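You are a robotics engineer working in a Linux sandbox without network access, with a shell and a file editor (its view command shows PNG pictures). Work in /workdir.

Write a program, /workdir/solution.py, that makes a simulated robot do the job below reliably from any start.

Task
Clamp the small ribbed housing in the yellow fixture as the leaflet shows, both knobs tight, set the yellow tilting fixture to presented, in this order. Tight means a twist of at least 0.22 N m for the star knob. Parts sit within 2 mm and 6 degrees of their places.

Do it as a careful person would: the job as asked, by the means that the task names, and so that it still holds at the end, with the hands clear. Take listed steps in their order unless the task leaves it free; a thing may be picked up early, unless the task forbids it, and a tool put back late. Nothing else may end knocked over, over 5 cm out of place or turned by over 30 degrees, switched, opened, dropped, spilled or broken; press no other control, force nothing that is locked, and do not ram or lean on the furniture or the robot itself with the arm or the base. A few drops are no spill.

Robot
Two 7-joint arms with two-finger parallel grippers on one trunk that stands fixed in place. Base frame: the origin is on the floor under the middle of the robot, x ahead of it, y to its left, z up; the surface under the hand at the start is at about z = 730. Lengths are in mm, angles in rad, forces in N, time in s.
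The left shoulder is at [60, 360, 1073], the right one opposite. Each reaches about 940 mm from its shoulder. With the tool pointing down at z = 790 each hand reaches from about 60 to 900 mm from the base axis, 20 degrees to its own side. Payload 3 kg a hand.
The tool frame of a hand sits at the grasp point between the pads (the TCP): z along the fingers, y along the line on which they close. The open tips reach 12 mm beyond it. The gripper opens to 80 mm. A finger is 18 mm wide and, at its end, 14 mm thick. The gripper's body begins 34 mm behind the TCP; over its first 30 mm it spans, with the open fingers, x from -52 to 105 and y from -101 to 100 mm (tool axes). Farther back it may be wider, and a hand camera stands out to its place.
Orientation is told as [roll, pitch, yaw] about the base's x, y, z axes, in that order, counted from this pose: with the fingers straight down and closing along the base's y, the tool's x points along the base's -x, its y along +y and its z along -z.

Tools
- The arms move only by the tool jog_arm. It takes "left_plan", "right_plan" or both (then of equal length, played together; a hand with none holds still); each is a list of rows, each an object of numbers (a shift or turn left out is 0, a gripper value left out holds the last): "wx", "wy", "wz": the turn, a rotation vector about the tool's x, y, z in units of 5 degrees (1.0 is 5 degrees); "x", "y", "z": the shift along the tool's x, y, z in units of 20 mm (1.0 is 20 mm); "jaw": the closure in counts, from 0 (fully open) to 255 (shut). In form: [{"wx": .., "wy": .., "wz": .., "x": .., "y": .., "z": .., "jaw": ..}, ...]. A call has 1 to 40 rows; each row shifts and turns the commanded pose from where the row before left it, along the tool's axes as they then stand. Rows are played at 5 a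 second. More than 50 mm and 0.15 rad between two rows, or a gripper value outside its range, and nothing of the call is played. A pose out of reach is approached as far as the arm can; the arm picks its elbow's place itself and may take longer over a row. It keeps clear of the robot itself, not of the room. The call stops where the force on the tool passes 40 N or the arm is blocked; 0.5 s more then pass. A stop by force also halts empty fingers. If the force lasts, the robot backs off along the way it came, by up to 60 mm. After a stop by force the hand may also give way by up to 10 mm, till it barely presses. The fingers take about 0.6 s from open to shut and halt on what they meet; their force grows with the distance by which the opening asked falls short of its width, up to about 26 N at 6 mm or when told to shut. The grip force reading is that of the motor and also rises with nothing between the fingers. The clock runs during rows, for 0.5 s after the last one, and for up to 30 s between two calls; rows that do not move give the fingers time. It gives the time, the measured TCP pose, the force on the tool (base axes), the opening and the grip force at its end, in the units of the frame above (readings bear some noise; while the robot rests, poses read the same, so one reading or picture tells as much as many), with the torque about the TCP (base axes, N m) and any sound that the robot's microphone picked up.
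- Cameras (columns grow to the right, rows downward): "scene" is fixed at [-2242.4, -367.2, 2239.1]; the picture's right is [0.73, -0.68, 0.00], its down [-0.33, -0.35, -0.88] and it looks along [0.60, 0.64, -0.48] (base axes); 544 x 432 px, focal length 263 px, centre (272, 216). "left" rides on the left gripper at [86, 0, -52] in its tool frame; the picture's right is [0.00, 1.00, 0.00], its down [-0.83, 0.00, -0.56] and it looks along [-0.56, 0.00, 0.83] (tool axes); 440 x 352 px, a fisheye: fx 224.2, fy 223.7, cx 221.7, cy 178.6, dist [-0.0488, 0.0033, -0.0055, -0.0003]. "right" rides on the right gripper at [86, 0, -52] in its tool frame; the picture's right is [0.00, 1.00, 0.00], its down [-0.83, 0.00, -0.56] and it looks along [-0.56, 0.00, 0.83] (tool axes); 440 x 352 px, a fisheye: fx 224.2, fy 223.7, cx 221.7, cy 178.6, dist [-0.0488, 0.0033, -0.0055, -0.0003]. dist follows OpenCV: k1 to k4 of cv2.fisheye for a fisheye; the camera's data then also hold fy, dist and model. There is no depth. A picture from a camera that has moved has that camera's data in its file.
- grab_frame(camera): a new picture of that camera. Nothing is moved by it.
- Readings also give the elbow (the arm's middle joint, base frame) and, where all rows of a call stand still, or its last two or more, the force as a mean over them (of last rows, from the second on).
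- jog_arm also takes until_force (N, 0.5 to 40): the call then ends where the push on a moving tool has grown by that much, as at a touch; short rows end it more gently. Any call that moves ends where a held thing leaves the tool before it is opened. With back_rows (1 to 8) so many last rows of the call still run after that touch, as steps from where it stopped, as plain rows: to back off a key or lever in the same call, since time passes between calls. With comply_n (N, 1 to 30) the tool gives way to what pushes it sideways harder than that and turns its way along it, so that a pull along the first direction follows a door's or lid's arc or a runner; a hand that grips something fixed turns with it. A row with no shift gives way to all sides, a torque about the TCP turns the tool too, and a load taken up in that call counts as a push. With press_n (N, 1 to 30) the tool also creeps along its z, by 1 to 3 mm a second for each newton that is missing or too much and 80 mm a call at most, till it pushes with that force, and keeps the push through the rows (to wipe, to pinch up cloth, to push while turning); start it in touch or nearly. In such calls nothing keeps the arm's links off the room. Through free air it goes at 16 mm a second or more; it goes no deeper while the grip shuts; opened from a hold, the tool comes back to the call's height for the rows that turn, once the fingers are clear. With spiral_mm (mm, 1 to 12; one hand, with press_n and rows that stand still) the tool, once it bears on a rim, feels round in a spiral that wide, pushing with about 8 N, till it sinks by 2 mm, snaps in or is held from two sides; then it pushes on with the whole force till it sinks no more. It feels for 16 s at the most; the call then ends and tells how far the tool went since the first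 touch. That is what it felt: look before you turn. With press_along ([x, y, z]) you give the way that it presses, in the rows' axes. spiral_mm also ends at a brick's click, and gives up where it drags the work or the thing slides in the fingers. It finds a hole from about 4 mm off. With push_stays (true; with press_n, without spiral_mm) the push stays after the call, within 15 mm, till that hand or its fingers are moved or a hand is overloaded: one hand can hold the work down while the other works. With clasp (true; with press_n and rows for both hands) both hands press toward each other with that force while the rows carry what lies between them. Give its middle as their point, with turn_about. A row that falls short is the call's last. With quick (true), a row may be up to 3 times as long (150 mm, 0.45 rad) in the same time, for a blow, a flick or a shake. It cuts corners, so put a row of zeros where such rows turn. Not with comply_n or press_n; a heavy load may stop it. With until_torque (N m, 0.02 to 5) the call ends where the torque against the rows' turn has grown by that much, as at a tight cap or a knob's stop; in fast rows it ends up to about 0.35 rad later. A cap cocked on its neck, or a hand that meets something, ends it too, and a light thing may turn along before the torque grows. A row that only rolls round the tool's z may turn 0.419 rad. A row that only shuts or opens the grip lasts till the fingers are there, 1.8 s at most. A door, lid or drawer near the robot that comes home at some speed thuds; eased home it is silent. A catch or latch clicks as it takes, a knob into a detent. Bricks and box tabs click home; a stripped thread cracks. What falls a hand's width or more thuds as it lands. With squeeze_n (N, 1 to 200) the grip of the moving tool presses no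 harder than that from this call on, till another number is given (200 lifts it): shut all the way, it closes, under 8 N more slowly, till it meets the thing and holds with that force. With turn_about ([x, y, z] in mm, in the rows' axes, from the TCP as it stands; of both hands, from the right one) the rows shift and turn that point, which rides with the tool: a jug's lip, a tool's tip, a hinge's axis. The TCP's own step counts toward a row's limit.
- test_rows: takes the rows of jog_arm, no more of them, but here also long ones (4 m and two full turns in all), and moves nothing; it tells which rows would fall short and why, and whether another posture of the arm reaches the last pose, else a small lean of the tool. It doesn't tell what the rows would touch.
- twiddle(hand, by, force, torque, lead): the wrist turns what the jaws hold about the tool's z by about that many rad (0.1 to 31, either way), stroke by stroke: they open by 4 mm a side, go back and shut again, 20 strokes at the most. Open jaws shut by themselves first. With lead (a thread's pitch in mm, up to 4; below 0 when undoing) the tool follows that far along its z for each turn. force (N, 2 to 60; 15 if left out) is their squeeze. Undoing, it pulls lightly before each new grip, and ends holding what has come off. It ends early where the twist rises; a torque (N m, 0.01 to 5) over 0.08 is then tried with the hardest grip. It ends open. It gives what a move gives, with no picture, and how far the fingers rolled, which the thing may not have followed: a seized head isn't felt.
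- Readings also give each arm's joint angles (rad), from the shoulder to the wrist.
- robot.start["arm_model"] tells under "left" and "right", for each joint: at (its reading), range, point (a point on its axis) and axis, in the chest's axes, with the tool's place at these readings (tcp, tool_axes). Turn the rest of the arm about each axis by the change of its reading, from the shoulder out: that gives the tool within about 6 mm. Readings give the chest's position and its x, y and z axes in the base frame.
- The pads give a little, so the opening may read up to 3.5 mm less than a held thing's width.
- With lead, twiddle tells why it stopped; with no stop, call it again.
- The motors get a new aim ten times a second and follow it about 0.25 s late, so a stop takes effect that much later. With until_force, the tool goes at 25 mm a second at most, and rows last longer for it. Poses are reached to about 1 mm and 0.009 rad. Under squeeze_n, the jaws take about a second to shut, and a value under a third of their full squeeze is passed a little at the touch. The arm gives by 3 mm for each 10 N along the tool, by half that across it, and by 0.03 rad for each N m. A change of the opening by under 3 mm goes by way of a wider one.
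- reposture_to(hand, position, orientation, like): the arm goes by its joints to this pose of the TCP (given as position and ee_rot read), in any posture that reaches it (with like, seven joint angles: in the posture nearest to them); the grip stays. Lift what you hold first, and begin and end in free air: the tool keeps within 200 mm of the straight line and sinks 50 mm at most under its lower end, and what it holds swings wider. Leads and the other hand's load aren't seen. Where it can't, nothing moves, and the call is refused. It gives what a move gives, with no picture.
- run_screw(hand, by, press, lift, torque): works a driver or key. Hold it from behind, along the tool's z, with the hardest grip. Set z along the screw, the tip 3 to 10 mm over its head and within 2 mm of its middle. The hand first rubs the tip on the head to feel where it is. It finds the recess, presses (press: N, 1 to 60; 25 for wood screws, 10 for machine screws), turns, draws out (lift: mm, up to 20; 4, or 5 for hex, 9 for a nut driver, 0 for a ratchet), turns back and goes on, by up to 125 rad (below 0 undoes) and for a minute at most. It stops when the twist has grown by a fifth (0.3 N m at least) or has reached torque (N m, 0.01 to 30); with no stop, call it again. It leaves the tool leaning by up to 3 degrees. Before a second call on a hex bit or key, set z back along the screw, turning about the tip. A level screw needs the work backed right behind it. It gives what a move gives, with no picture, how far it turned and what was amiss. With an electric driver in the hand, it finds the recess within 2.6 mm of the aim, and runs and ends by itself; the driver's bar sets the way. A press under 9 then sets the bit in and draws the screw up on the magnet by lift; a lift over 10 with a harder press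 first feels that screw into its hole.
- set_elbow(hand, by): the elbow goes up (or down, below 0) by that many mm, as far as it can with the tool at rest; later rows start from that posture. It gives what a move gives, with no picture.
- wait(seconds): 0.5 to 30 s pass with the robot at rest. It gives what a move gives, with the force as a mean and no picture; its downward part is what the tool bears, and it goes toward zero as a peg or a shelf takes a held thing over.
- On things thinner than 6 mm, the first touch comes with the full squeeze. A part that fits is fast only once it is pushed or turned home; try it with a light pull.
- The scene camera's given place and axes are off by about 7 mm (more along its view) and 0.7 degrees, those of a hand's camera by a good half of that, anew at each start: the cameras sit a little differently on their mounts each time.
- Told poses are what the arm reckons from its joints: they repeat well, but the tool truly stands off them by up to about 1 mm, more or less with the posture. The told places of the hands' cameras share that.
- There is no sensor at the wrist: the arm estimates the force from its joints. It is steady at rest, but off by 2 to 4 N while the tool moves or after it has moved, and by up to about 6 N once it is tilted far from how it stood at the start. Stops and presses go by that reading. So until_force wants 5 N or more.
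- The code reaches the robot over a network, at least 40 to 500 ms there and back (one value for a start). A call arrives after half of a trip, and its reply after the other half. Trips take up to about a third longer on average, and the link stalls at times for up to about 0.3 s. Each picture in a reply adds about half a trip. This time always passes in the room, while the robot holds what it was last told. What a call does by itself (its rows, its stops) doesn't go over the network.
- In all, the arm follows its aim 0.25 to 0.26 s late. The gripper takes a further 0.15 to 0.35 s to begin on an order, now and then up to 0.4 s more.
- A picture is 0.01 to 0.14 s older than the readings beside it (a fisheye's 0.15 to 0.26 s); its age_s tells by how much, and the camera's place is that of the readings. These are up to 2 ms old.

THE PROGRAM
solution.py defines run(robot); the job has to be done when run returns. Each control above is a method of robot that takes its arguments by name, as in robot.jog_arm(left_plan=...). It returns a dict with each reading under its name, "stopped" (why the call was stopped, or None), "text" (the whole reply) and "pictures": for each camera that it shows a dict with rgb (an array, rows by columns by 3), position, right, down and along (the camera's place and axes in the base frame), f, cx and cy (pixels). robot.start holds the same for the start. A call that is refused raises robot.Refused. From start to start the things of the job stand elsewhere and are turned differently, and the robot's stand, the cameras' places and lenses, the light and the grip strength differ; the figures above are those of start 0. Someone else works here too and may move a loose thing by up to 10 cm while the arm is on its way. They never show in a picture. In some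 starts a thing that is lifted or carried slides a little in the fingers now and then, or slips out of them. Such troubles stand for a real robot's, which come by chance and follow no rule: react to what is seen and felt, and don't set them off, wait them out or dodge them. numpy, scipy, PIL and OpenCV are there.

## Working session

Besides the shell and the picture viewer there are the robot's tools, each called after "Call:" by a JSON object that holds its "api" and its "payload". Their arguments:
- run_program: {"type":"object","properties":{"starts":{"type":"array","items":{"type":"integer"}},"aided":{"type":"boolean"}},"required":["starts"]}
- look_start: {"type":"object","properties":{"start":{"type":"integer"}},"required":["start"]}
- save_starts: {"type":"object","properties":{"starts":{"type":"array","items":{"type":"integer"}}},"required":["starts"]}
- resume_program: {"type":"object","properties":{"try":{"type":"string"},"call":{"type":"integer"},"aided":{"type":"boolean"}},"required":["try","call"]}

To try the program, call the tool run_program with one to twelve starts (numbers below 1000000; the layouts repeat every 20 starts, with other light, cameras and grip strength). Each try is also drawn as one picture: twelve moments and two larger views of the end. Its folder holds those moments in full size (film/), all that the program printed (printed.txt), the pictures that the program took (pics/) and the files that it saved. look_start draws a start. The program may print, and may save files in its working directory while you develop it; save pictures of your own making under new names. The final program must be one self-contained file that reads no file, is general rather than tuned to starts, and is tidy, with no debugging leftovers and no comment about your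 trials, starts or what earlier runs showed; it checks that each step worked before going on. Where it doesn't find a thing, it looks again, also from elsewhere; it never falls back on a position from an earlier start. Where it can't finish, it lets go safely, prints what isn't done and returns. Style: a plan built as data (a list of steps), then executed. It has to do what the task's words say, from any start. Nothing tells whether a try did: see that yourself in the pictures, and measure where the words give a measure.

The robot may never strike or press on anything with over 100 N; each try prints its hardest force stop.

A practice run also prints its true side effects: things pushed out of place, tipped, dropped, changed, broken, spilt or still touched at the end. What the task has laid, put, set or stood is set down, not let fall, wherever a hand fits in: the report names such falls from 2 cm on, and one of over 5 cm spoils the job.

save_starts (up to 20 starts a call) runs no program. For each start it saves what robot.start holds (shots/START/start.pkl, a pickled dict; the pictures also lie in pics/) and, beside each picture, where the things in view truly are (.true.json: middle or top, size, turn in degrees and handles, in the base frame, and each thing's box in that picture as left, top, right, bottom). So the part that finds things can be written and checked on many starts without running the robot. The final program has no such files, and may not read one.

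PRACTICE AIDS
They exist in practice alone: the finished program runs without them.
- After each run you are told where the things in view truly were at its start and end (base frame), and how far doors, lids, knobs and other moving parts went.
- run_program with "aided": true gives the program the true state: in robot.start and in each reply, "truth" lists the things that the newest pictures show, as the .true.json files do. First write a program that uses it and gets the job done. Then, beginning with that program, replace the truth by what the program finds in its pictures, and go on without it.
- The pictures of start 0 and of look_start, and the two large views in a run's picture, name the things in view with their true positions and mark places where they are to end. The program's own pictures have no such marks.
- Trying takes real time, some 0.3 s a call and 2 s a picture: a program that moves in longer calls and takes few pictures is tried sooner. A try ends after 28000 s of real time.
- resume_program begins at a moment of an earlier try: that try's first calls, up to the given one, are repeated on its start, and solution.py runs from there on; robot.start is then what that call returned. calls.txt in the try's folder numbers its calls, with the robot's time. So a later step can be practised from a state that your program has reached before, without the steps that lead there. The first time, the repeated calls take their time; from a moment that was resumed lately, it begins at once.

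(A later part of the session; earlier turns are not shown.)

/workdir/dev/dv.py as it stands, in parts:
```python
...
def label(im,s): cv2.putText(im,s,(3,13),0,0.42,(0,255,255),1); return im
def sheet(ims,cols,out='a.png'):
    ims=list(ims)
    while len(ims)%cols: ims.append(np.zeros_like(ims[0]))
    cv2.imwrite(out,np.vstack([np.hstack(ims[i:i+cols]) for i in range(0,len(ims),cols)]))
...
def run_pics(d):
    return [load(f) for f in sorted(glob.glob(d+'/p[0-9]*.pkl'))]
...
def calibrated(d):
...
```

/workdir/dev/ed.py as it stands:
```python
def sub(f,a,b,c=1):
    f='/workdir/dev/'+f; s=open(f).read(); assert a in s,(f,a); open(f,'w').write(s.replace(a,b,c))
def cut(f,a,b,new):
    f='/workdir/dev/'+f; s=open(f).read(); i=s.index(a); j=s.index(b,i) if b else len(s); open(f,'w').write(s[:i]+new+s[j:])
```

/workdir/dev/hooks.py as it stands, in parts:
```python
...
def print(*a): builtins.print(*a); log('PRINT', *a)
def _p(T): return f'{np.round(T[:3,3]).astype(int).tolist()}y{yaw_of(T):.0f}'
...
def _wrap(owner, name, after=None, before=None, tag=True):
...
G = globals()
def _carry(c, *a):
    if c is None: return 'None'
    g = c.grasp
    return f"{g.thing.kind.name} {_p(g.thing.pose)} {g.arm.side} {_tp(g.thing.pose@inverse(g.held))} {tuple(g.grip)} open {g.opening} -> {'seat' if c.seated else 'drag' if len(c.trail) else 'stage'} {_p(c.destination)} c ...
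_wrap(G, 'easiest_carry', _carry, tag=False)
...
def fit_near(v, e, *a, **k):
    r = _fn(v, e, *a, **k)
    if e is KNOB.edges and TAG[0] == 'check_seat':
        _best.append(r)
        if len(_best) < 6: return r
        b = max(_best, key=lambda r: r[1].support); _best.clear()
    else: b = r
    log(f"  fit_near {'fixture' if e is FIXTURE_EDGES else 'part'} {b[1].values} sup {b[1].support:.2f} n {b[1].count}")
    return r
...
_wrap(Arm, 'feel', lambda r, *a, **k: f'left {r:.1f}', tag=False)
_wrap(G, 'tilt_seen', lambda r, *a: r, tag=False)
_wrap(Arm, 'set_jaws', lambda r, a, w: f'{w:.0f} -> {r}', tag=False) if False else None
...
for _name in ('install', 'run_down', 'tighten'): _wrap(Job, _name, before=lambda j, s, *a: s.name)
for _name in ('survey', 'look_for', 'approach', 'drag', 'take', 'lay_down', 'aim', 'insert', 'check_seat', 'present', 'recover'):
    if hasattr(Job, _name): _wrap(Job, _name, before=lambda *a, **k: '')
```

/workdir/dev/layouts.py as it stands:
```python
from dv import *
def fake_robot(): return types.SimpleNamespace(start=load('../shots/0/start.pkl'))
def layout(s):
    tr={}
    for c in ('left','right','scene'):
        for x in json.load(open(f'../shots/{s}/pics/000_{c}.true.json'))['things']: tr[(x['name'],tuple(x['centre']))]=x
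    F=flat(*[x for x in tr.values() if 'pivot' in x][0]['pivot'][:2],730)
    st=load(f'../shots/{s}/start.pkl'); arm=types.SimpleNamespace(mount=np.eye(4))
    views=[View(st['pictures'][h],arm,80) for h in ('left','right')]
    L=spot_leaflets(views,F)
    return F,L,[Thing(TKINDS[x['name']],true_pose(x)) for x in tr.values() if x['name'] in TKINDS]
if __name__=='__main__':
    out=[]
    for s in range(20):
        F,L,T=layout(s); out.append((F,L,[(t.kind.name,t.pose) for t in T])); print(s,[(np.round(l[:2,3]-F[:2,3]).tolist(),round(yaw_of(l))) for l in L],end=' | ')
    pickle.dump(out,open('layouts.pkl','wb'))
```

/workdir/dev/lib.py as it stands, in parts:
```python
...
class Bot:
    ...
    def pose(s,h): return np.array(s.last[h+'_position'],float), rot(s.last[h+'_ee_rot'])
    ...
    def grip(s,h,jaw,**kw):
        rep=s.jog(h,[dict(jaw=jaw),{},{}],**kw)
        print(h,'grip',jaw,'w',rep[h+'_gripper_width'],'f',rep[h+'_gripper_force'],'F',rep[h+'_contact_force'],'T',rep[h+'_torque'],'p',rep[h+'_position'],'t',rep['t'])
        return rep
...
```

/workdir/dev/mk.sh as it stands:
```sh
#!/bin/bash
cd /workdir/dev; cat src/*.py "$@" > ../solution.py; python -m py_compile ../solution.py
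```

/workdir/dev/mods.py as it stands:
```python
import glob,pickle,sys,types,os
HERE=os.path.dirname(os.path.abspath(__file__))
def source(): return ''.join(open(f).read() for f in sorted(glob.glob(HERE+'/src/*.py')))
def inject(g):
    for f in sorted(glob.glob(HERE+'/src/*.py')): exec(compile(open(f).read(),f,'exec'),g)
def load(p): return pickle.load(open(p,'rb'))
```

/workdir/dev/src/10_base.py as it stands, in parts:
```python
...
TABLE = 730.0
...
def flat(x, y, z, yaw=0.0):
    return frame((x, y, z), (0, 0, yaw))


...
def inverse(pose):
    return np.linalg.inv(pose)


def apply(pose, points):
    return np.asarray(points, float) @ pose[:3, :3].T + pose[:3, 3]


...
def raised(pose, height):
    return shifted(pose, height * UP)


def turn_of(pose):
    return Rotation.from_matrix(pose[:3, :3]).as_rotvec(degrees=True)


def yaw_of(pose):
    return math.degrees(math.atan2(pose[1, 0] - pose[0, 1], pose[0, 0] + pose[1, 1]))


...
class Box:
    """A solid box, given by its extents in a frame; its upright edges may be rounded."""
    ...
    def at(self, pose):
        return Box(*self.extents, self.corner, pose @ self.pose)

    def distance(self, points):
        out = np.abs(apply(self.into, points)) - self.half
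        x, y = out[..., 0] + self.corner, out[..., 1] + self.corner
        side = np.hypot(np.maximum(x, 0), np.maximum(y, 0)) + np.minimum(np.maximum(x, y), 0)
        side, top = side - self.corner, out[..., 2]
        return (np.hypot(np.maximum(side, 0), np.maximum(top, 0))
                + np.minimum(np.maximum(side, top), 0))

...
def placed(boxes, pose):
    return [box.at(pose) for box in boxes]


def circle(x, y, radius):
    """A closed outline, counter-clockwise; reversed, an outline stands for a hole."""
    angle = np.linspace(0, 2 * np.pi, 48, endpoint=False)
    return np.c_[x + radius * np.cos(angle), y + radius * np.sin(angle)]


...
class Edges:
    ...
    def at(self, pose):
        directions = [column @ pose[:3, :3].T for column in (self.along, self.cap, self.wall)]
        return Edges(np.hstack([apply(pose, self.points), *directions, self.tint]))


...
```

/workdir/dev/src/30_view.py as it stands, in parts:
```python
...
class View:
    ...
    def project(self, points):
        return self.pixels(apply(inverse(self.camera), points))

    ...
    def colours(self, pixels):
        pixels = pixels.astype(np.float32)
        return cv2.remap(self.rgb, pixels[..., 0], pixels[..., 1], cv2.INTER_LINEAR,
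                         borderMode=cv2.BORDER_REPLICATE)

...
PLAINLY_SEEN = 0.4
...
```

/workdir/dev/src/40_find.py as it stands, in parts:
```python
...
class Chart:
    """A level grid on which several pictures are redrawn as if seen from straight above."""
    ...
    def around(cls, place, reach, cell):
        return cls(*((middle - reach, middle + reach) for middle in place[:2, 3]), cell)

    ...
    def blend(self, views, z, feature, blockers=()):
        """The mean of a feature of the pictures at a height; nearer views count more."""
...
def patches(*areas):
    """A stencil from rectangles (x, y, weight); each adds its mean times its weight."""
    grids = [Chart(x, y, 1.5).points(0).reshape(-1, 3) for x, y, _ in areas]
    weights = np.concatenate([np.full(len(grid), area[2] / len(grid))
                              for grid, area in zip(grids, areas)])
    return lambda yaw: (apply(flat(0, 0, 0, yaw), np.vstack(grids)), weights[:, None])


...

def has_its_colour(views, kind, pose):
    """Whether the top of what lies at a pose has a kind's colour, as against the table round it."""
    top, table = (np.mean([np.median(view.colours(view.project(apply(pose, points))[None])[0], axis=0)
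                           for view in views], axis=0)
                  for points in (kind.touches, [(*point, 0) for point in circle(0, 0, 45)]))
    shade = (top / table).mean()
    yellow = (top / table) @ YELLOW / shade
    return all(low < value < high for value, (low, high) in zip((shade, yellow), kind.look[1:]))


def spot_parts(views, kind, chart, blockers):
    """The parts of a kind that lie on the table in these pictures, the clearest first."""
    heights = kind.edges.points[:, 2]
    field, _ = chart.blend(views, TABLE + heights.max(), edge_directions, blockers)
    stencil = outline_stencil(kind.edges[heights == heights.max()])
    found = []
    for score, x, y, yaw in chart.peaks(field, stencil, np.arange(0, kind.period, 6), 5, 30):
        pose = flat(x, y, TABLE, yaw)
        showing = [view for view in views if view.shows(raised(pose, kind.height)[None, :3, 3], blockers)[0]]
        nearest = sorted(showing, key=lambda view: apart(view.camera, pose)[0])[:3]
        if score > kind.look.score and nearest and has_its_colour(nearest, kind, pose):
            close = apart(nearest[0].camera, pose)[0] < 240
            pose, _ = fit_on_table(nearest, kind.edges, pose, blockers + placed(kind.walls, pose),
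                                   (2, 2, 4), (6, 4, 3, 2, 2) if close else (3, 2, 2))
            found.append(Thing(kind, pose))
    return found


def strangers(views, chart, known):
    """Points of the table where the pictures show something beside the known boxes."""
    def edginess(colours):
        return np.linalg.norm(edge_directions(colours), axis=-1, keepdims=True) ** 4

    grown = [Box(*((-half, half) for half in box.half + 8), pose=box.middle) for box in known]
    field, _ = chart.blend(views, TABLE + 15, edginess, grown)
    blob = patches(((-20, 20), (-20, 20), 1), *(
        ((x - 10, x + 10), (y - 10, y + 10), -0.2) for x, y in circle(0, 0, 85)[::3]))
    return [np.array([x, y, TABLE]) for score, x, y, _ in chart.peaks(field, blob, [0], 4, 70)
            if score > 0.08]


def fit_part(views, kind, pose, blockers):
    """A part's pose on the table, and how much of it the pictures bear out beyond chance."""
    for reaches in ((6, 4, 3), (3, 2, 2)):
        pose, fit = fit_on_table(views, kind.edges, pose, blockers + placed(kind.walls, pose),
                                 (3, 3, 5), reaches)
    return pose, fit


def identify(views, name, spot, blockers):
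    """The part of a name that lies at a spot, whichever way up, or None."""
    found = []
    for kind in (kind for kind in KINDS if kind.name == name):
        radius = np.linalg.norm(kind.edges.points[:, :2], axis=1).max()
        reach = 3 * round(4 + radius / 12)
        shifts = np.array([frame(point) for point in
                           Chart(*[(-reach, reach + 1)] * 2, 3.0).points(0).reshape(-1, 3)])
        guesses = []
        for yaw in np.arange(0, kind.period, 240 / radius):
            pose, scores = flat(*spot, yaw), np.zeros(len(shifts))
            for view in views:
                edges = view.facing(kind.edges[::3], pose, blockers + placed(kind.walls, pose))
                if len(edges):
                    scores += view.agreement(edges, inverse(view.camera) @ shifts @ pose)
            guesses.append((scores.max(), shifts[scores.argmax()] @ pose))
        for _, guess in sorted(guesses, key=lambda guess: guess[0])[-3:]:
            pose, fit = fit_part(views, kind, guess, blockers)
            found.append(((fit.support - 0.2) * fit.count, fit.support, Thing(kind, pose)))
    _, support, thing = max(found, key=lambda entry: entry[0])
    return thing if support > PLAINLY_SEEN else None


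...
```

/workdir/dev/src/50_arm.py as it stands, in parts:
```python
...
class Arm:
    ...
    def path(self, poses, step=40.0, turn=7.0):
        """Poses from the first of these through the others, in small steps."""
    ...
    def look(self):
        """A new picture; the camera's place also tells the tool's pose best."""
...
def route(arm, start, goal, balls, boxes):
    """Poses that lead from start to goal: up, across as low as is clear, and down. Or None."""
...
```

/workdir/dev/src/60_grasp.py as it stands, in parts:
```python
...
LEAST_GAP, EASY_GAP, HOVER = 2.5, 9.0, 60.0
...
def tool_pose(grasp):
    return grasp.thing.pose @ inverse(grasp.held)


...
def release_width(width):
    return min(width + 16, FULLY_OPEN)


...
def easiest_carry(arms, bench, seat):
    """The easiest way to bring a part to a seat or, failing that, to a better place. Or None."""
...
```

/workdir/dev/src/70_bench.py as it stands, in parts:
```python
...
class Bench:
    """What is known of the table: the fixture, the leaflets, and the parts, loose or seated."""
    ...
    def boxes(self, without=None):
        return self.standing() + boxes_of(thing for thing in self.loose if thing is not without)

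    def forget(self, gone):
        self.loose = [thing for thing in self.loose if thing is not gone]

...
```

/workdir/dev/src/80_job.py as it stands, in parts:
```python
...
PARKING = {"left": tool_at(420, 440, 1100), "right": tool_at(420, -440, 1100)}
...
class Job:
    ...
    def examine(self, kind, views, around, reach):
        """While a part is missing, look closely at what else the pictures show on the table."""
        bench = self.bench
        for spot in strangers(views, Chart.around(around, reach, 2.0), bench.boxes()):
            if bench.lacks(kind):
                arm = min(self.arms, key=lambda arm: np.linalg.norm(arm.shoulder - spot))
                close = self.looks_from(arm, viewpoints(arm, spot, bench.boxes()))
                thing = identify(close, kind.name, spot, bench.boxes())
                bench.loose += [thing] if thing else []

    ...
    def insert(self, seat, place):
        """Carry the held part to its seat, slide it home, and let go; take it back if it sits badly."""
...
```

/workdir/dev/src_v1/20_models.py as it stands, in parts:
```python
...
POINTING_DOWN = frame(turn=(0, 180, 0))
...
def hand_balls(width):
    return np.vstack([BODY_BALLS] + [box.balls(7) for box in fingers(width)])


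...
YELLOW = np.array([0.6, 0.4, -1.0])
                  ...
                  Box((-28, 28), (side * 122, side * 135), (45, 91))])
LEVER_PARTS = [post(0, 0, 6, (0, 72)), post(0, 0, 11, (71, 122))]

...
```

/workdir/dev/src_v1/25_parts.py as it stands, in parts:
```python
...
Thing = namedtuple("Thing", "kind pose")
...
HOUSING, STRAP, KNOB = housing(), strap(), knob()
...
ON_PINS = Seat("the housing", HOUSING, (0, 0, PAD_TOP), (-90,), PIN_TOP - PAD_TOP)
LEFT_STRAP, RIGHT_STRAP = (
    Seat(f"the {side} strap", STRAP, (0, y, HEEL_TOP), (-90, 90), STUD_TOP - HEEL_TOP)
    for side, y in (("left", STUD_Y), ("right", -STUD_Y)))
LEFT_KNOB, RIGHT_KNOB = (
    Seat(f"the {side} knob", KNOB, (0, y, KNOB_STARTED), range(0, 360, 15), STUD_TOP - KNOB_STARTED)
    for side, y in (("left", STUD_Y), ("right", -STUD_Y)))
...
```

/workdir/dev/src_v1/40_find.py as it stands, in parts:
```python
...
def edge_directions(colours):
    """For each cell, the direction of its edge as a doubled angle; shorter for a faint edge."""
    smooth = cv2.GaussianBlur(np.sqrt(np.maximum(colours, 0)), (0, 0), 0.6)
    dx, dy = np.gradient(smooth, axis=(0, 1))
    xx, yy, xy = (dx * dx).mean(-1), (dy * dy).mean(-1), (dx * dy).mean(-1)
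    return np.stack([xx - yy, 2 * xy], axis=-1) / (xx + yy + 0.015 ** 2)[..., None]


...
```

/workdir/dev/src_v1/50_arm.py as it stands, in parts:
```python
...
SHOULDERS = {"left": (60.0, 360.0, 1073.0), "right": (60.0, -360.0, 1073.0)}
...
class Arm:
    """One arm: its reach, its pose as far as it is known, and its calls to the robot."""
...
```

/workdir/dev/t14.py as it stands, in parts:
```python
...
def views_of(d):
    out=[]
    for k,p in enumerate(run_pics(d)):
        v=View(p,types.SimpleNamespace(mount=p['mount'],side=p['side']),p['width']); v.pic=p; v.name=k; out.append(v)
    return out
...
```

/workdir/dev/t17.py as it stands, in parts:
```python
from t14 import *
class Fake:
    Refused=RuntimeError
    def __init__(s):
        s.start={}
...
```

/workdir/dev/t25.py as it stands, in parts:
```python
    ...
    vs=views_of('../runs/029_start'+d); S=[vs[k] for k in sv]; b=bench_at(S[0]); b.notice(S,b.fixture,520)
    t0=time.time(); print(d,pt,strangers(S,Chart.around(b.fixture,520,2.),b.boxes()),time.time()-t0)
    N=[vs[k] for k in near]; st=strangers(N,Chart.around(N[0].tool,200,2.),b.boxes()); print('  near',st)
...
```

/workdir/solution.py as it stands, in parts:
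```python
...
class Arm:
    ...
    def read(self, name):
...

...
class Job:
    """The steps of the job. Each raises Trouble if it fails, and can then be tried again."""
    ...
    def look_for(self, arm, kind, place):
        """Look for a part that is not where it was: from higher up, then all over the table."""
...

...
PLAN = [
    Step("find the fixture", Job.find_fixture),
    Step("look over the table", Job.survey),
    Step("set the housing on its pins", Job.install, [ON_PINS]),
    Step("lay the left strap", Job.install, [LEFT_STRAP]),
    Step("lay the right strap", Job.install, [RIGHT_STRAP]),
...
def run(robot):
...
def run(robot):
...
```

View /workdir/dev/a.png

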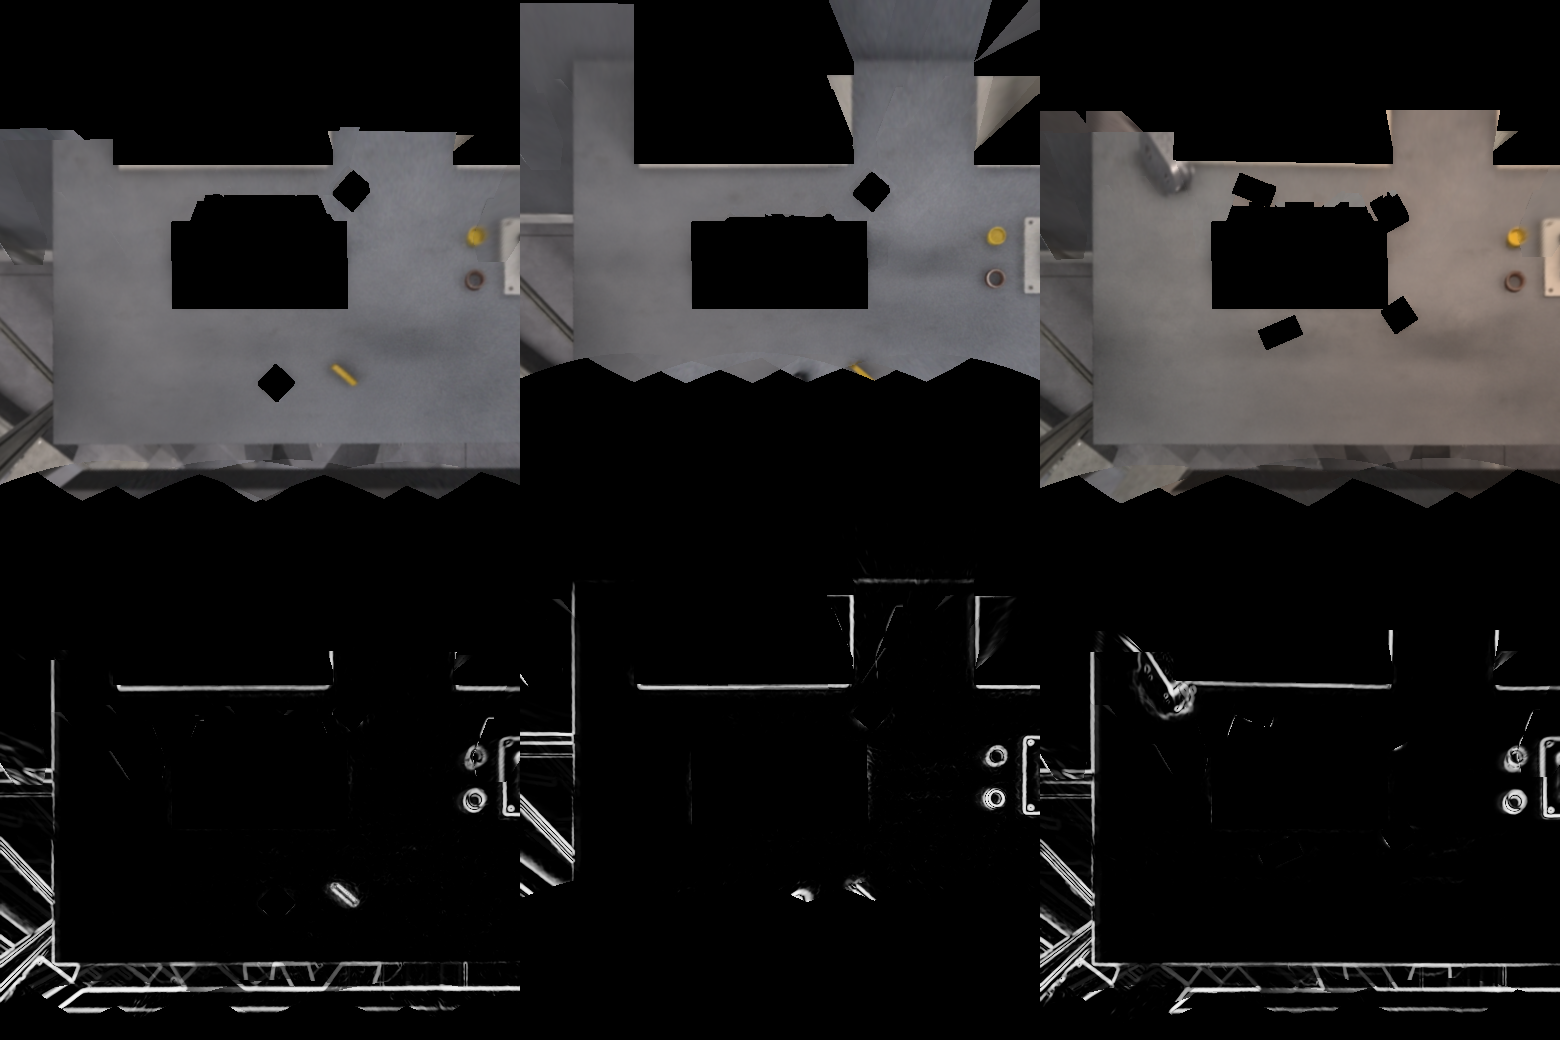

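```bash
cd /workdir/dev; cat > t27.py <<'E'
from t25 import *
import glob
ims=[]
for d in sorted(glob.glob('../runs/029_*'))+['../runs/028_start6','../runs/028_start8','../runs/028_start17']:
    vs=[v for v in views_of(d)[:11] if v.pic['tag']=='survey']; F=vs[-1].pic['fixture']
    for v in vs: v.arm.mount=[u for u in views_of(d)[:16] if u.arm.side==v.arm.side][-1].arm.mount if 0 else v.arm.mount
    ch=Chart.around(F,560,4.); rgb,seen=ch.blend([v for v in vs if v.tool[2,3]>1000],TABLE,lambda c:c)
    im=np.ascontiguousarray(np.clip(rgb[::-1,::-1,::-1]*110,0,255).astype(np.uint8))
    cv2.rectangle(im,(140-385//4,140-330//4),(140+380//4,140+340//4),(0,0,255),1); ims.append(label(im,d[-2:]))
sheet(ims,5)
E
python t27.py
```

```text
(no output)
```

View /workdir/dev/a.png

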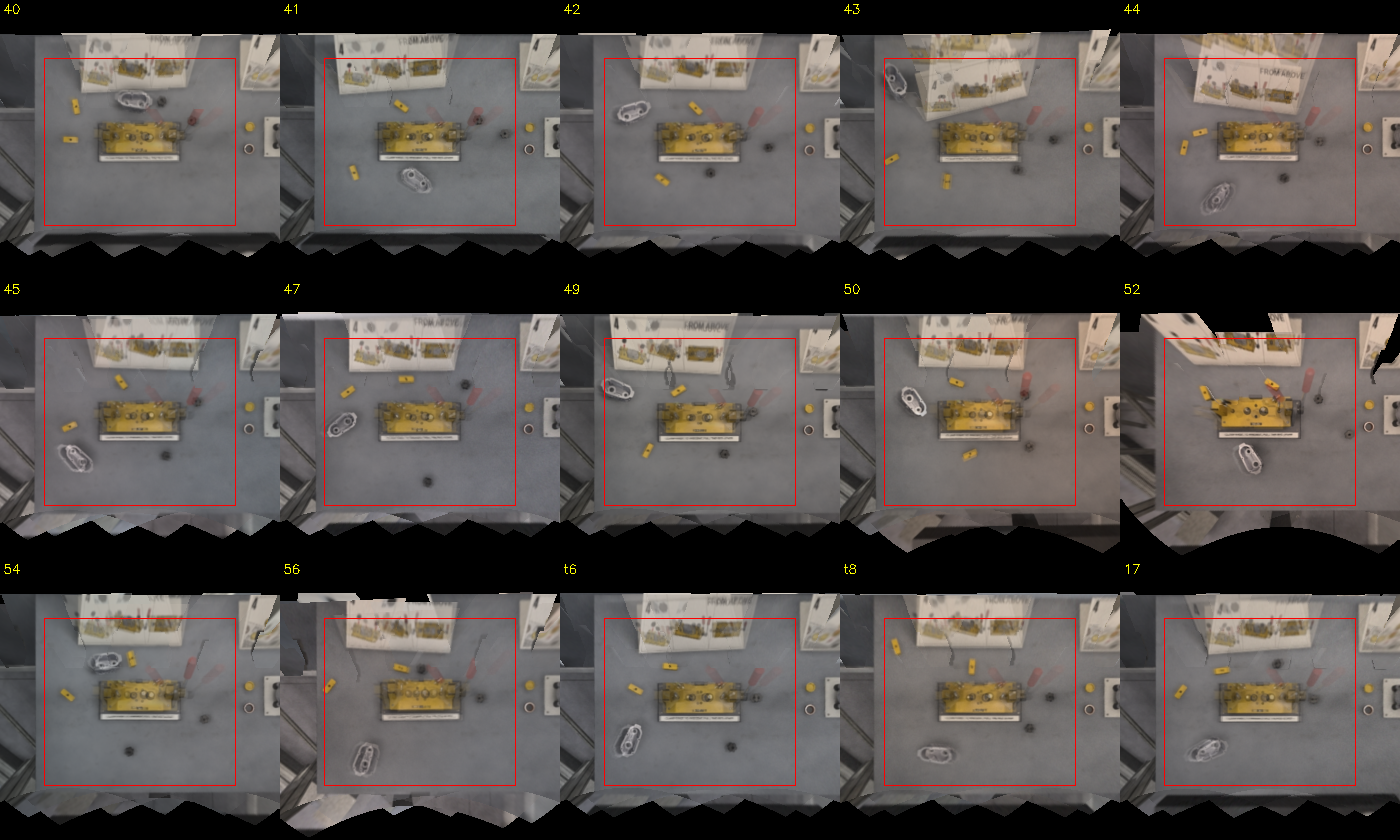

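```bash
cd /workdir/dev; python - <<'E'
import sys; sys.path.insert(0,'/workdir/dev')
from ed import *
cut('src/40_find.py','def has_its_colour','def spot_parts','''def has_its_colour(view, kind, pose):
    """Whether the top of what lies at a pose has a kind's colour, as against the table round it."""
    top, table = (np.median(view.colours(view.project(apply(pose, points))[None])[0], axis=0)
                  for points in (kind.touches, [(*point, 0) for point in circle(0, 0, 45)]))
    ratio = top / np.maximum(table, 0.01)
    shade, yellow = ratio.mean(), ratio @ YELLOW / max(ratio.mean(), 0.01)
    return all(low < value < high for value, (low, high) in zip((shade, yellow), kind.look[1:]))


''')
sub('src/40_find.py','if score > kind.look.score and nearest and has_its_colour(nearest, kind, pose):','if score > kind.look.score and any(has_its_colour(view, kind, pose) for view in nearest):')
cut('src/40_find.py','def strangers','def fit_part','''def strangers(views, chart, fixture, known):
    """Points round the fixture where the pictures show something beside the known boxes."""
    def edginess(colours):
        return np.linalg.norm(edge_directions(colours), axis=-1, keepdims=True) ** 4

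    grown = [Box(*((-half, half) for half in box.half + 6), pose=box.middle) for box in known]
    field, _ = chart.blend(views, TABLE, edginess, grown)
    field[WORK_ZONE.at(fixture).distance(chart.points(TABLE)) > 0] = 0
    peaks = chart.peaks(field, patches(((-24, 24), (-24, 24), 1)), [0], 3, 80)
    return [np.array([x, y, TABLE]) for score, x, y, _ in peaks if score > 0.06]


''')
sub('src/40_find.py','reach = 3 * round(4 + radius / 12)','reach = 3 * round(4 + radius / 6)')
sub('src/40_find.py','''            found.append(((fit.support - 0.2) * fit.count, fit.support, Thing(kind, pose)))
    _, support, thing = max(found, key=lambda entry: entry[0])
    return thing if support > PLAINLY_SEEN else None''','''            if fit.support > PLAINLY_SEEN and any(has_its_colour(view, kind, pose) for view in views):
                found.append(((fit.support - 0.2) * fit.count, Thing(kind, pose)))
    return max(found, key=lambda entry: entry[0], default=(0, None))[1]''')
sub('src/20_models.py','''LEVER_PARTS =''','''WORK_ZONE = Box((-345, 330), (-385, 395), (-1, 1))
LEVER_PARTS =''')
sub('src/80_job.py','Chart.around(around, reach, 2.0), bench.boxes()):','Chart.around(around, reach, 2.0), bench.fixture, bench.boxes()):')
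E
sed -i 's/2\.),b.boxes())/2.),b.fixture,b.boxes())/g' t25.py; python t25.py
cat > t28.py <<'E'
from layouts import *
from t17 import Fake
import sys
K={k.name:k for k in (HOUSING,STRAP,KNOB)}
def desc(c):
    g=c.grasp; T=tool_pose(g)
    return f"{g.arm.side[0]}{turn_of(flat(0,0,0,-yaw_of(T@POINTING_DOWN))@T@POINTING_DOWN)[1]:.0f}{'' if c.seated else 'S'}{'D'+str(np.round(c.destination[:2,3]-g.thing.pose[:2,3]).astype(int).tolist()) if len(c.trail) else '' if g.grip.square else 'x'}:{c.cost:.1f}"
def routed(c,b,seat):
    g=c.grasp; arm=g.arm; T=tool_pose(g); out=''
    if route(arm,PARKING[arm.side],raised(T,HOVER),np.vstack([hand_balls(80),hand_balls(round(g.opening))]),b.boxes()) is None: out+='!in'
    if not len(c.trail):
        balls=np.vstack([hand_balls(g.grip.width)]+[x.balls(11) for x in placed(g.thing.kind.boxes,g.held)])
        D=c.destination@inverse(g.held)
        if route(arm,raised(T,HOVER),raised(D,seat.lead+16 if c.seated else HOVER),balls,b.boxes(without=g.thing)) is None: out+='!carry'
        if route(arm,raised(D,HOVER),PARKING[arm.side],hand_balls(round(release_width(g.grip.width))),b.boxes(without=g.thing)) is None: out+='!out'
    return out
def simulate(F,L,loose,seats=(ON_PINS,LEFT_STRAP,RIGHT_STRAP,LEFT_KNOB,RIGHT_KNOB)):
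    arms=[Arm(Fake(),s) for s in SHOULDERS]; b=Bench(); b.fixture,b.leaflets,b.loose=F,L,loose; out=[]
    for seat in seats:
      for hop in range(4):
        c=easiest_carry(arms,b,seat)
        if c is None: out.append('NONE'); break
        out.append(desc(c)+routed(c,b,seat)); b.forget(c.grasp.thing)
        if c.seated: break
        b.loose.append(Thing(seat.kind,flat(*c.destination[:2,3],TABLE,yaw_of(c.destination))))
      b.seated[seat.name]=Thing(seat.kind,F@flat(*seat.place,-90))
    return out
if __name__=='__main__':
  for s,(F,L,T) in enumerate(load('layouts.pkl')):
    if len(sys.argv)>1 and str(s) not in sys.argv[1:]: continue
    t0=time.time(); print(s,*simulate(F,L,[Thing(K[n],p) for n,p in T]),round(time.time()-t0,1),flush=True)
E
(python t28.py 0 1 2 3 4 5 6 7 8 9 > /tmp/a.txt 2>&1 & python t28.py 10 11 12 13 14 15 16 17 18 19 > /tmp/b.txt 2>&1; wait); cat /tmp/a.txt /tmp/b.txt
```

```text
47 (395, -88) [array([396.29, -87.48, 730.  ]), array([880.29, -61.48, 730.  ])] 2.823636293411255
  near [array([396.16, -89.61, 730.  ])]
   (5, array([395.11, -87.37]), 49.20608212283115) 0.281919002532959
47 (395, -88) [array([396.29,  48.52, 730.  ]), array([408.29, -83.48, 730.  ]), array([934.29, -49.48, 730.  ])] 2.588813543319702
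  near [array([386.16,  60.39, 730.  ]), array([396.16, -89.61, 730.  ])]
   None 0.2761054039001465
50 (816, 499) [array([801.46, 465.16, 730.  ]), array([869.46, 519.16, 730.  ]), array([925.46, 593.16, 730.  ])] 2.7265026569366455
  near [array([801.29, 478.94, 730.  ]), array([895.29, 552.94, 730.  ])]
   (4, array([811.75, 494.07]), -141.57629625579813) 4.167755603790283
50 (816, 499) [array([805.46, 475.16, 730.  ]), array([893.46, 531.16, 730.  ]), array([937.46,  35.16, 730.  ])] 2.512948513031006
  near [array([803.29, 478.94, 730.  ]), array([895.29, 552.94, 730.  ])]
   (4, array([811.74, 494.06]), -141.57818533716798) 4.311743259429932
0 l-0Sx:7.1 l-0:0.6 l-0:0.2 l-0:0.1 r-5:0.9 l15:1.7 3.0
1 l-0:0.6 l-0:0.2 l-0Sx:7.0 r-0:0.1 r-0:0.3 r-0:0.1 3.3
2 l-0S:6.1 r5:0.6 l-0:0.2 r5Sx:7.6 r-0:0.2 r-0:0.2 r-0:0.0 4.9
3 l-0Sx:7.1 l-0:0.6 l-0:0.2 l-0:0.1 l-0:0.2 r-0:0.1 4.6
4 l-0:0.6 l-0:0.2 l-0:0.4 r-0:0.2 r-0:0.0 3.1
5 l-0:0.6 l-0:0.2 l20S:9.6 r-0:0.2 r-0:0.2 r-0:0.0 3.1
6 r-0:2.4 l-0:0.2 l-0Sx:8.1 r-0:0.2 l-0:0.3 r-5:0.6 3.9
7 l-0:0.6 l-0:0.2 l-0Sx:12.5 r-0:0.1 l-0:0.0 r20:2.0 3.2
8 l-0:0.6 l10:1.1 l-25:5.9 r-0:0.2 r-0:0.0 2.9
9 l-0:0.6 l-0:0.2 l-0Sx:7.4 l-0:0.1 l-0:0.0 r-10:1.1 3.5
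10 l-0:0.6 l30:3.2 l-0Sx:7.1 l-0:0.2 l-0:0.0 r5:1.3 3.0
11 l-0:0.6 l-0:0.2 l-0:0.1 l-0:0.0 r-0:0.1 4.1
12 l-0:0.6 l-0:0.2 l14SD[0, 128]:16.2 l10Sx:9.2 l-0:0.2 r20:3.1 r-0:0.1 13.7
13 l-0:0.6 l-0:0.2 l-0:0.1 l-0:0.4 r15:1.6 2.9
14 l-0Sx:7.0 l5:0.7 l-0:0.2 l20Sx:11.0 l-0:0.1 l-0:0.0 r-0:0.1 6.2
15 l-0:0.6 l-0:0.2 l-0:0.4 l15:1.7 r24SD[-32, -55]:15.9 r15:2.0 15.0
16 r-0:1.0 l-0:0.2 l7SD[0, 96]:16.4 l15Sx:9.4 r-0:0.2 r-0:0.0 r8SD[12, -21]:19.3 r15:5.4 29.1
17 l-0:0.6 l-0:0.2 l-0Sx:7.0 l-0:0.1 l10:1.0 r-5:0.8 2.7
18 l-0:0.6 l-0:0.2 l-0:0.3 r-0:0.3 l5:0.7 2.0
19 r5Sx:8.0 l-0:0.6 l-0:0.2 r-0:0.2 r-0:0.2 r-0:0.0 4.5
```

```bash
cd /workdir/dev; python - <<'E'
import sys; sys.path.insert(0,'/workdir/dev')
from ed import *
sub('hooks.py',"TAG[0] == 'check_seat'","TAG[0] == 'sits'")
sub('hooks.py',"'check_seat', 'present'","'sits', 'examine', 'lay_aside', 'present'")
sub('hooks.py',"def _carry(c","def _k(kind): return kind.name + str([k is kind for k in KINDS].index(True))\ndef _carry(c")
sub('hooks.py',"{g.thing.kind.name} {_p","{_k(g.thing.kind)} {_p")
sub('hooks.py',"_wrap(G, 'tilt_seen'","_wrap(G, 'identify', lambda r, *a: r and (_k(r.kind), _p(r.pose)), tag=False)\n_wrap(G, 'strangers', lambda r, *a: [s[:2].round().tolist() for s in r], tag=False)\n_wrap(G, 'tilt_seen'")
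E
cat > res.py <<'E'
"""python res.py RUN PIC FIRST_STEP LAST_STEP [extra code file] -> solution.py resuming with that picture's state"""
from dv import *
import sys,subprocess
pics=run_pics('../runs/'+sys.argv[1])[:int(sys.argv[2])+1]; p=pics[-1]
mounts={q['side']:q['mount'].tolist() for q in pics}
extra=open(sys.argv[5]).read() if len(sys.argv)>5 else 'def prelude(job): pass\n'
code=f'''
{extra}
_init2 = Job.__init__
def _i2(self, robot):
    _init2(self, robot); b = self.bench
    b.fixture = np.array({p['fixture'].tolist()}); b.leaflets = [np.array(l) for l in {[l.tolist() for l in p['leaflets']]}]
    b.seated = {{k: Thing(HOUSING if 'hous' in k else STRAP if 'strap' in k else KNOB, np.array(T)) for k, T in { {k:T.tolist() for k,T in p['seated'].items()} }.items()}}
    for arm in self.arms: arm.mount = np.array({mounts}[arm.side]); self.calibrated.add(arm); arm.look()
    self.rounds = 1
    prelude(self)
Job.__init__ = _i2
PLAN[:] = PLAN[{sys.argv[3]}:{sys.argv[4]}]
'''
open('/tmp/res_hook.py','w').write(code); subprocess.run(['./mk.sh','hooks.py','/tmp/res_hook.py'])
E
cat > /tmp/x.py <<'E'
def prelude(job):
    arm = job.arms[1]; job.look_for(arm, STRAP, arm.pose)
E
sed -n 108,113p ../runs/029_start47/calls.txt | cut -c1-150; python res.py 029_start47 27 4 5 /tmp/x.py
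```

```text
108 151.4 s jog_arm
109 152.9 s jog_arm
110 153.0 s grab_frame
111 153.1 s grab_frame
112 153.2 s grab_frame
113 153.3 s test_rows
```

Call:
{"api": "resume_program", "payload": {"try": "029_start47", "call": 112, "aided": true}}

```text
start 47: the program ran to its end; ended at 308 s after 105 calls; force stops 0; side effects: none; picture: runs/031_start47/film.png
truly, at the start (base frame, mm): small ribbed housing middle [605.0, 391.0, 752.0], turned -53.0 degrees; clamp strap middle [738.0, 368.0, 735.0], turned 125.0 degrees; clamp strap middle [785.0, 134.0, 735.0], turned 90.0 degrees; star knob middle [760.0, -102.0, 740.0], turned -10.0 degrees; star knob middle [379.0, 48.0, 740.0], turned 46.0 degrees; yellow tilting fixture middle [631.0, 68.0, 795.0], turned to -0.0 degrees (shut 0.0, open 40.0); oil seal middle [588.0, -353.0, 736.0], turned -90.0 degrees; wide bore plug middle [673.0, -353.0, 738.0], turned -90.0 degrees
truly, at the end (base frame, mm): small ribbed housing middle [628.0, 82.0, 812.0], turned -90.0 degrees; clamp strap middle [629.0, 161.0, 839.0], turned 90.0 degrees; clamp strap middle [628.0, 3.0, 839.0], turned 89.0 degrees; star knob middle [760.0, -102.0, 740.0], turned -10.0 degrees; star knob middle [378.0, 86.0, 740.0], turned 49.0 degrees; yellow tilting fixture middle [631.0, 68.0, 795.0], turned to -0.0 degrees (shut 0.0, open 40.0); leaflet middle [917.0, 153.0, 863.0], turned -90.0 degrees; wide bore plug middle [673.0, -353.0, 738.0], turned -90.0 degrees; oil seal middle [588.0, -353.0, 736.0], turned -90.0 degrees
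truly, parts that move: yellow tilting fixture turns from 0 (shut) to 40 (open) degrees: -0 at the start, -0 to -0 on the way, -0 at the end
Done: the housing is clamped and the fixture is presented.
```

```bash
cd /workdir/dev; cut -c1-170 ../runs/031_start47/log.txt | grep -v "  pic"; cat > /tmp/x.py <<'E'
def prelude(job):
    arm = job.arms[0]; job.bench.loose = [Thing(STRAP, flat(482,269,730,114)), Thing(STRAP, flat(767,319,730,70)), Thing(KNOB, flat(720,47,730,28)), Thing(KNOB, flat(518,33,730,32))]
    job.look_for(arm, HOUSING, arm.pose)
E
python res.py 029_start50 14 2 3 /tmp/x.py
```

```text
[2 0s] look_for 
[9 161s] examine 
[9 161s]   strangers [[382.0, 57.0], [402.0, -85.0]] 
[21 182s]   identify None 
[32 198s]   identify ('strap5', '[397, -86, 730]y51') 
[32 198s] install the right strap
[32 198s]   easiest_carry strap5 [397, -86, 730]y51 right [397, -86, 750]y51t0 (0, 0, 10, True) open 34 -> stage [386, -38, 730]y0 cost 6.1 
[32 198s] approach 
[36 206s]   notice s[396, -88, 730]y49 
[36 206s] take 
[38 210s]   feel left 0.0 
[40 214s] lay_down 
[45 222s]   stop right  the force on the tool changed by  [386.0, -38.0, 752.0] F [-0.2 -0.4  1.8] T [-0.18  0.18 -0.04] w 9.9
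[46 222s]   stop right  the force on the tool changed by  [386.0, -38.0, 752.0] F [-0.7  0.3  1.5] T [-0.14  0.15 -0.04] w 9.9
[46 222s]   feel left 11.0 
[50 231s] look_for 
[56 236s] examine 
[56 236s]   strangers [[382.0, 92.0], [400.0, -30.0]] 
[67 256s]   identify None 
[78 272s]   identify ('strap1', '[387, -24, 730]y0') 
[78 272s]   easiest_carry strap1 [387, -24, 730]y0 right [387, -24, 744]y0t0 (0, 0, 22, True) open 46 -> seat [626, 3, 834]y90 cost 0.2 
[78 272s] approach 
[82 281s]   notice s[390, -24, 730]y-0 k[378, 86, 730]y48 
[82 281s] take 
[84 285s]   feel left 0.0 
[86 289s] insert 
[88 290s]   fit_in_hand [ 1.18  0.59  0.03  0.13  0.19 -0.51] sup 0.65 n 120 
[91 294s] aim 
[93 295s]   fit_in_hand [ 0.15  0.01  0.01 -0.32  0.14 -0.14] sup 0.66 n 120 
[93 295s]   fit_near fixture [0.93 0.43 0.19 0.02 0.03 0.3 ] sup 0.77 n 165
[96 297s]   fit_in_hand [ 0.04  0.03 -0.   -0.3  -0.29 -0.12] sup 0.67 n 118 
[96 297s]   fit_near fixture [ 1.77  0.17 -0.1  -0.02  0.02 -0.03] sup 0.76 n 153
[99 299s]   fit_in_hand [-0.13  0.15  0.01 -0.12 -0.04 -0.7 ] sup 0.65 n 116 
[99 299s]   fit_near fixture [ 1.81  0.5   0.09 -0.04  0.05 -0.02] sup 0.76 n 154
[101 303s]   stop right  the force on the tool changed by  [628.0, 4.0, 850.0] F [-0.1 -0.3  2.5] T [-0.13  0.24 -0.06] w 21.3
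[102 305s]   stop right  the force on the tool changed by  [628.0, 4.0, 849.0] F [-0.7 -1.1  1.3] T [ 0.03  0.15 -0.08] w 21.3
[102 305s]   feel left 6.7 
[104 308s] sits 
[105 308s]   fit_near fixture [ 1.86  0.71  0.11 -0.04  0.05 -0.  ] sup 0.77 n 218
[105 308s]   fit_near part [ 0.77 -0.43  0.13  0.17  0.96 -1.92] sup 0.75 n 110
[105 308s] PRINT Done: the housing is clamped and the fixture is presented.
```

Call:
{"api": "resume_program", "payload": {"try": "029_start50", "call": 49, "aided": true}}

```text
start 50: the program ran to its end; ended at 4055 s after 1761 calls; force stops 0; side effects: none; picture: runs/032_start50/film.png
truly, at the start (base frame, mm): small ribbed housing middle [680.0, 495.0, 752.0], turned 38.0 degrees; clamp strap middle [765.0, 320.0, 735.0], turned 70.0 degrees; clamp strap middle [482.0, 269.0, 735.0], turned -67.0 degrees; star knob middle [719.0, 47.0, 740.0], turned 149.0 degrees; star knob middle [517.0, 32.0, 740.0], turned 33.0 degrees; yellow tilting fixture middle [631.0, 218.0, 795.0], turned to -0.0 degrees (shut 0.0, open 40.0); oil seal middle [588.0, -203.0, 736.0], turned -90.0 degrees; wide bore plug middle [673.0, -203.0, 738.0], turned -90.0 degrees
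truly, at the end (base frame, mm): small ribbed housing middle [387.0, 86.0, 757.0], turned 9.0 degrees; clamp strap middle [765.0, 320.0, 735.0], turned 70.0 degrees; clamp strap middle [482.0, 269.0, 735.0], turned -67.0 degrees; star knob middle [719.0, 47.0, 740.0], turned 149.0 degrees; star knob middle [517.0, 32.0, 740.0], turned 33.0 degrees; yellow tilting fixture middle [631.0, 218.0, 795.0], turned to -0.0 degrees (shut 0.0, open 40.0)
truly, parts that move: yellow tilting fixture turns from 0 (shut) to 40 (open) degrees: -0 at the start, -0 to -0 on the way, -0 at the end
  trouble: something slipped from the left hand
  trouble: the housing has not come to its seat
  trouble: something slipped from the left hand
  trouble: the housing has not come to its seat
  trouble: the housing has not come to its seat
  trouble: the housing has not come to its seat
Not done: set the housing on its pins
```

```bash
cd /workdir/dev; cut -c1-190 ../runs/032_start50/log.txt | grep -v "  pic" | head -75; grep -c "  pic" ../runs/032_start50/log.txt
```

```text
[2 0s] look_for 
[9 103s] examine 
[9 103s]   strangers [[801.0, 473.0], [875.0, 505.0], [937.0, 453.0]] 
[21 126s]   identify ('housing3', '[818, 499, 730]y39') (12.8)
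[21 126s] install the housing
[21 126s]   easiest_carry housing3 [818, 499, 730]y39 left [823, 496, 803]y44t35 (0, 0, 0, False) open 0 -> drag [806, 520, 730]y39 cost 16.6 (28.0)
[21 126s] approach 
[25 163s]   notice h[817, 498, 730]y38 s[482, 269, 730]y114 s[767, 319, 730]y70 k[720, 47, 730]y28 k[518, 33, 730]y32 
[25 163s] drag 
[26 168s]   feel left 0.0 
[27 170s]   stop left  the force on the tool changed by  [823.0, 497.0, 804.0] F [0.  0.4 0.3] T [ 0.08 -0.17 -0.09] w 0.0
[28 171s]   stop left  the force on the tool changed by  [823.0, 497.0, 804.0] F [0.3 0.1 0.8] T [0.13 0.01 0.03] w 0.0
[28 171s]   feel left 6.0 
[30 176s] look_for 
[37 187s] examine 
[37 187s]   strangers [[793.0, 493.0], [853.0, 547.0], [917.0, 489.0]] 
[50 212s]   identify ('housing3', '[806, 520, 730]y38') (14.9)
[50 212s]   easiest_carry housing3 [806, 520, 730]y38 left [804, 518, 782]y-142t25 (0, 180, 44, True) open 68 -> stage [390, 31, 730]y180 cost 8.7 
[50 212s] approach 
[57 242s]   notice h[806, 519, 730]y38 s[482, 269, 730]y114 s[767, 319, 730]y70 k[720, 47, 730]y28 k[518, 33, 730]y32 
[57 242s] take 
[59 248s]   feel left 0.0 
[61 252s] lay_down 
[66 266s]   stop left  the force on the tool changed by  [391.0, 31.0, 790.0] F [ 0.   0.6 -1.8] T [-0.04 -0.05  0.17] w 43.7
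[67 267s]   stop left  the force on the tool changed by  [391.0, 32.0, 790.0] F [-0.7  0.4 -0.6] T [ 0.06 -0.14  0.16] w 43.7
[67 267s]   feel left 15.6 
[71 277s] look_for 
[77 284s] examine 
[77 284s]   strangers [[348.0, -17.0], [428.0, -27.0]] 
[88 304s]   identify ('housing3', '[382, -23, 730]y170') (16.7)
[88 304s]   easiest_carry housing3 [382, -23, 730]y170 right [382, -23, 782]y170t0 (0, 0, 44, True) open 68 -> stage [390, -49, 730]y0 cost 6.1 
[88 304s] approach 
[92 326s]   notice h[382, -23, 730]y170 s[482, 269, 730]y114 s[767, 319, 730]y70 k[516, 31, 730]y31 k[720, 47, 730]y28 
[92 326s] take 
[94 332s]   feel left 0.0 
[96 336s] lay_down 
[101 349s]   stop right  the force on the tool changed by  [390.0, -49.0, 782.0] F [-1.4 -1.4 -2.6] T [ 0.08 -0.01  0.07] w 43.7
[102 351s]   stop right  the force on the tool changed by  [390.0, -49.0, 782.0] F [-0.4 -1.7 -0.7] T [ 0.15 -0.01  0.04] w 43.7
[102 351s]   feel left 7.8 
[106 361s] look_for 
[112 368s] examine 
[112 368s]   strangers [[432.0, 11.0], [356.0, -15.0]] 
[123 392s]   identify ('housing3', '[394, -11, 730]y6') (17.2)
[123 392s]   easiest_carry housing3 [394, -11, 730]y6 right [394, -11, 782]y6t0 (0, 0, 44, True) open 68 -> stage [390, -49, 730]y0 cost 6.1 
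[123 392s] approach 
[129 420s]   notice h[392, -9, 730]y7 s[482, 269, 730]y114 s[767, 319, 730]y70 k[517, 32, 730]y33 k[720, 47, 730]y28 
[129 420s] take 
[131 426s]   feel left 0.0 
[133 430s] lay_down 
[138 438s]   stop right  the force on the tool changed by  [392.0, -49.0, 786.0] F [-0.8 -0.1 -2. ] T [ 0.11 -0.12 -0.21] w 43.7
[139 440s]   stop right  the force on the tool changed by  [392.0, -49.0, 785.0] F [ 0.2 -0.1 -0.5] T [-0.05 -0.04 -0.25] w 43.7
[139 440s]   feel left 11.9 
[143 450s] look_for 
[149 456s] examine 
[149 456s]   strangers [[440.0, 11.0], [350.0, 9.0]] 
[160 480s]   identify ('housing3', '[389, 6, 730]y0') (16.0)
[160 480s]   easiest_carry housing3 [389, 6, 730]y0 left [389, 6, 782]y0t0 (0, 0, 44, True) open 68 -> stage [390, 31, 730]y0 cost 6.1 
[160 480s] approach 
[164 501s]   notice h[389, 6, 730]y1 s[482, 269, 730]y114 s[767, 319, 730]y70 k[517, 31, 730]y31 k[720, 47, 730]y28 
[164 501s] take 
[166 507s]   feel left 0.0 
[168 511s] lay_down 
[173 519s]   stop left  the force on the tool changed by  [389.0, 32.0, 783.0] F [-0.2  0.7 -1.6] T [ 0.06 -0.2  -0.01] w 43.7
[174 520s]   stop left  the force on the tool changed by  [389.0, 32.0, 783.0] F [-0.7  0.3 -2.2] T [ 0.12 -0.25 -0.06] w 43.7
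[174 520s]   feel left 8.8 
[178 530s] look_for 
[184 537s] examine 
[184 537s]   strangers [[434.0, 87.0], [352.0, 89.0]] 
[193 556s]   identify ('housing3', '[390, 86, 730]y1') (16.2)
[193 556s]   easiest_carry housing3 [390, 86, 730]y1 left [390, 86, 782]y1t0 (0, 0, 44, True) open 68 -> stage [390, 31, 730]y0 cost 6.1 
[193 556s] approach 
[197 577s]   notice h[390, 86, 730]y1 s[482, 269, 730]y114 s[767, 319, 730]y70 k[517, 31, 730]y32 k[720, 47, 730]y28 
[197 577s] take 
[199 583s]   feel left 0.0 
[201 586s] lay_down 
325
```

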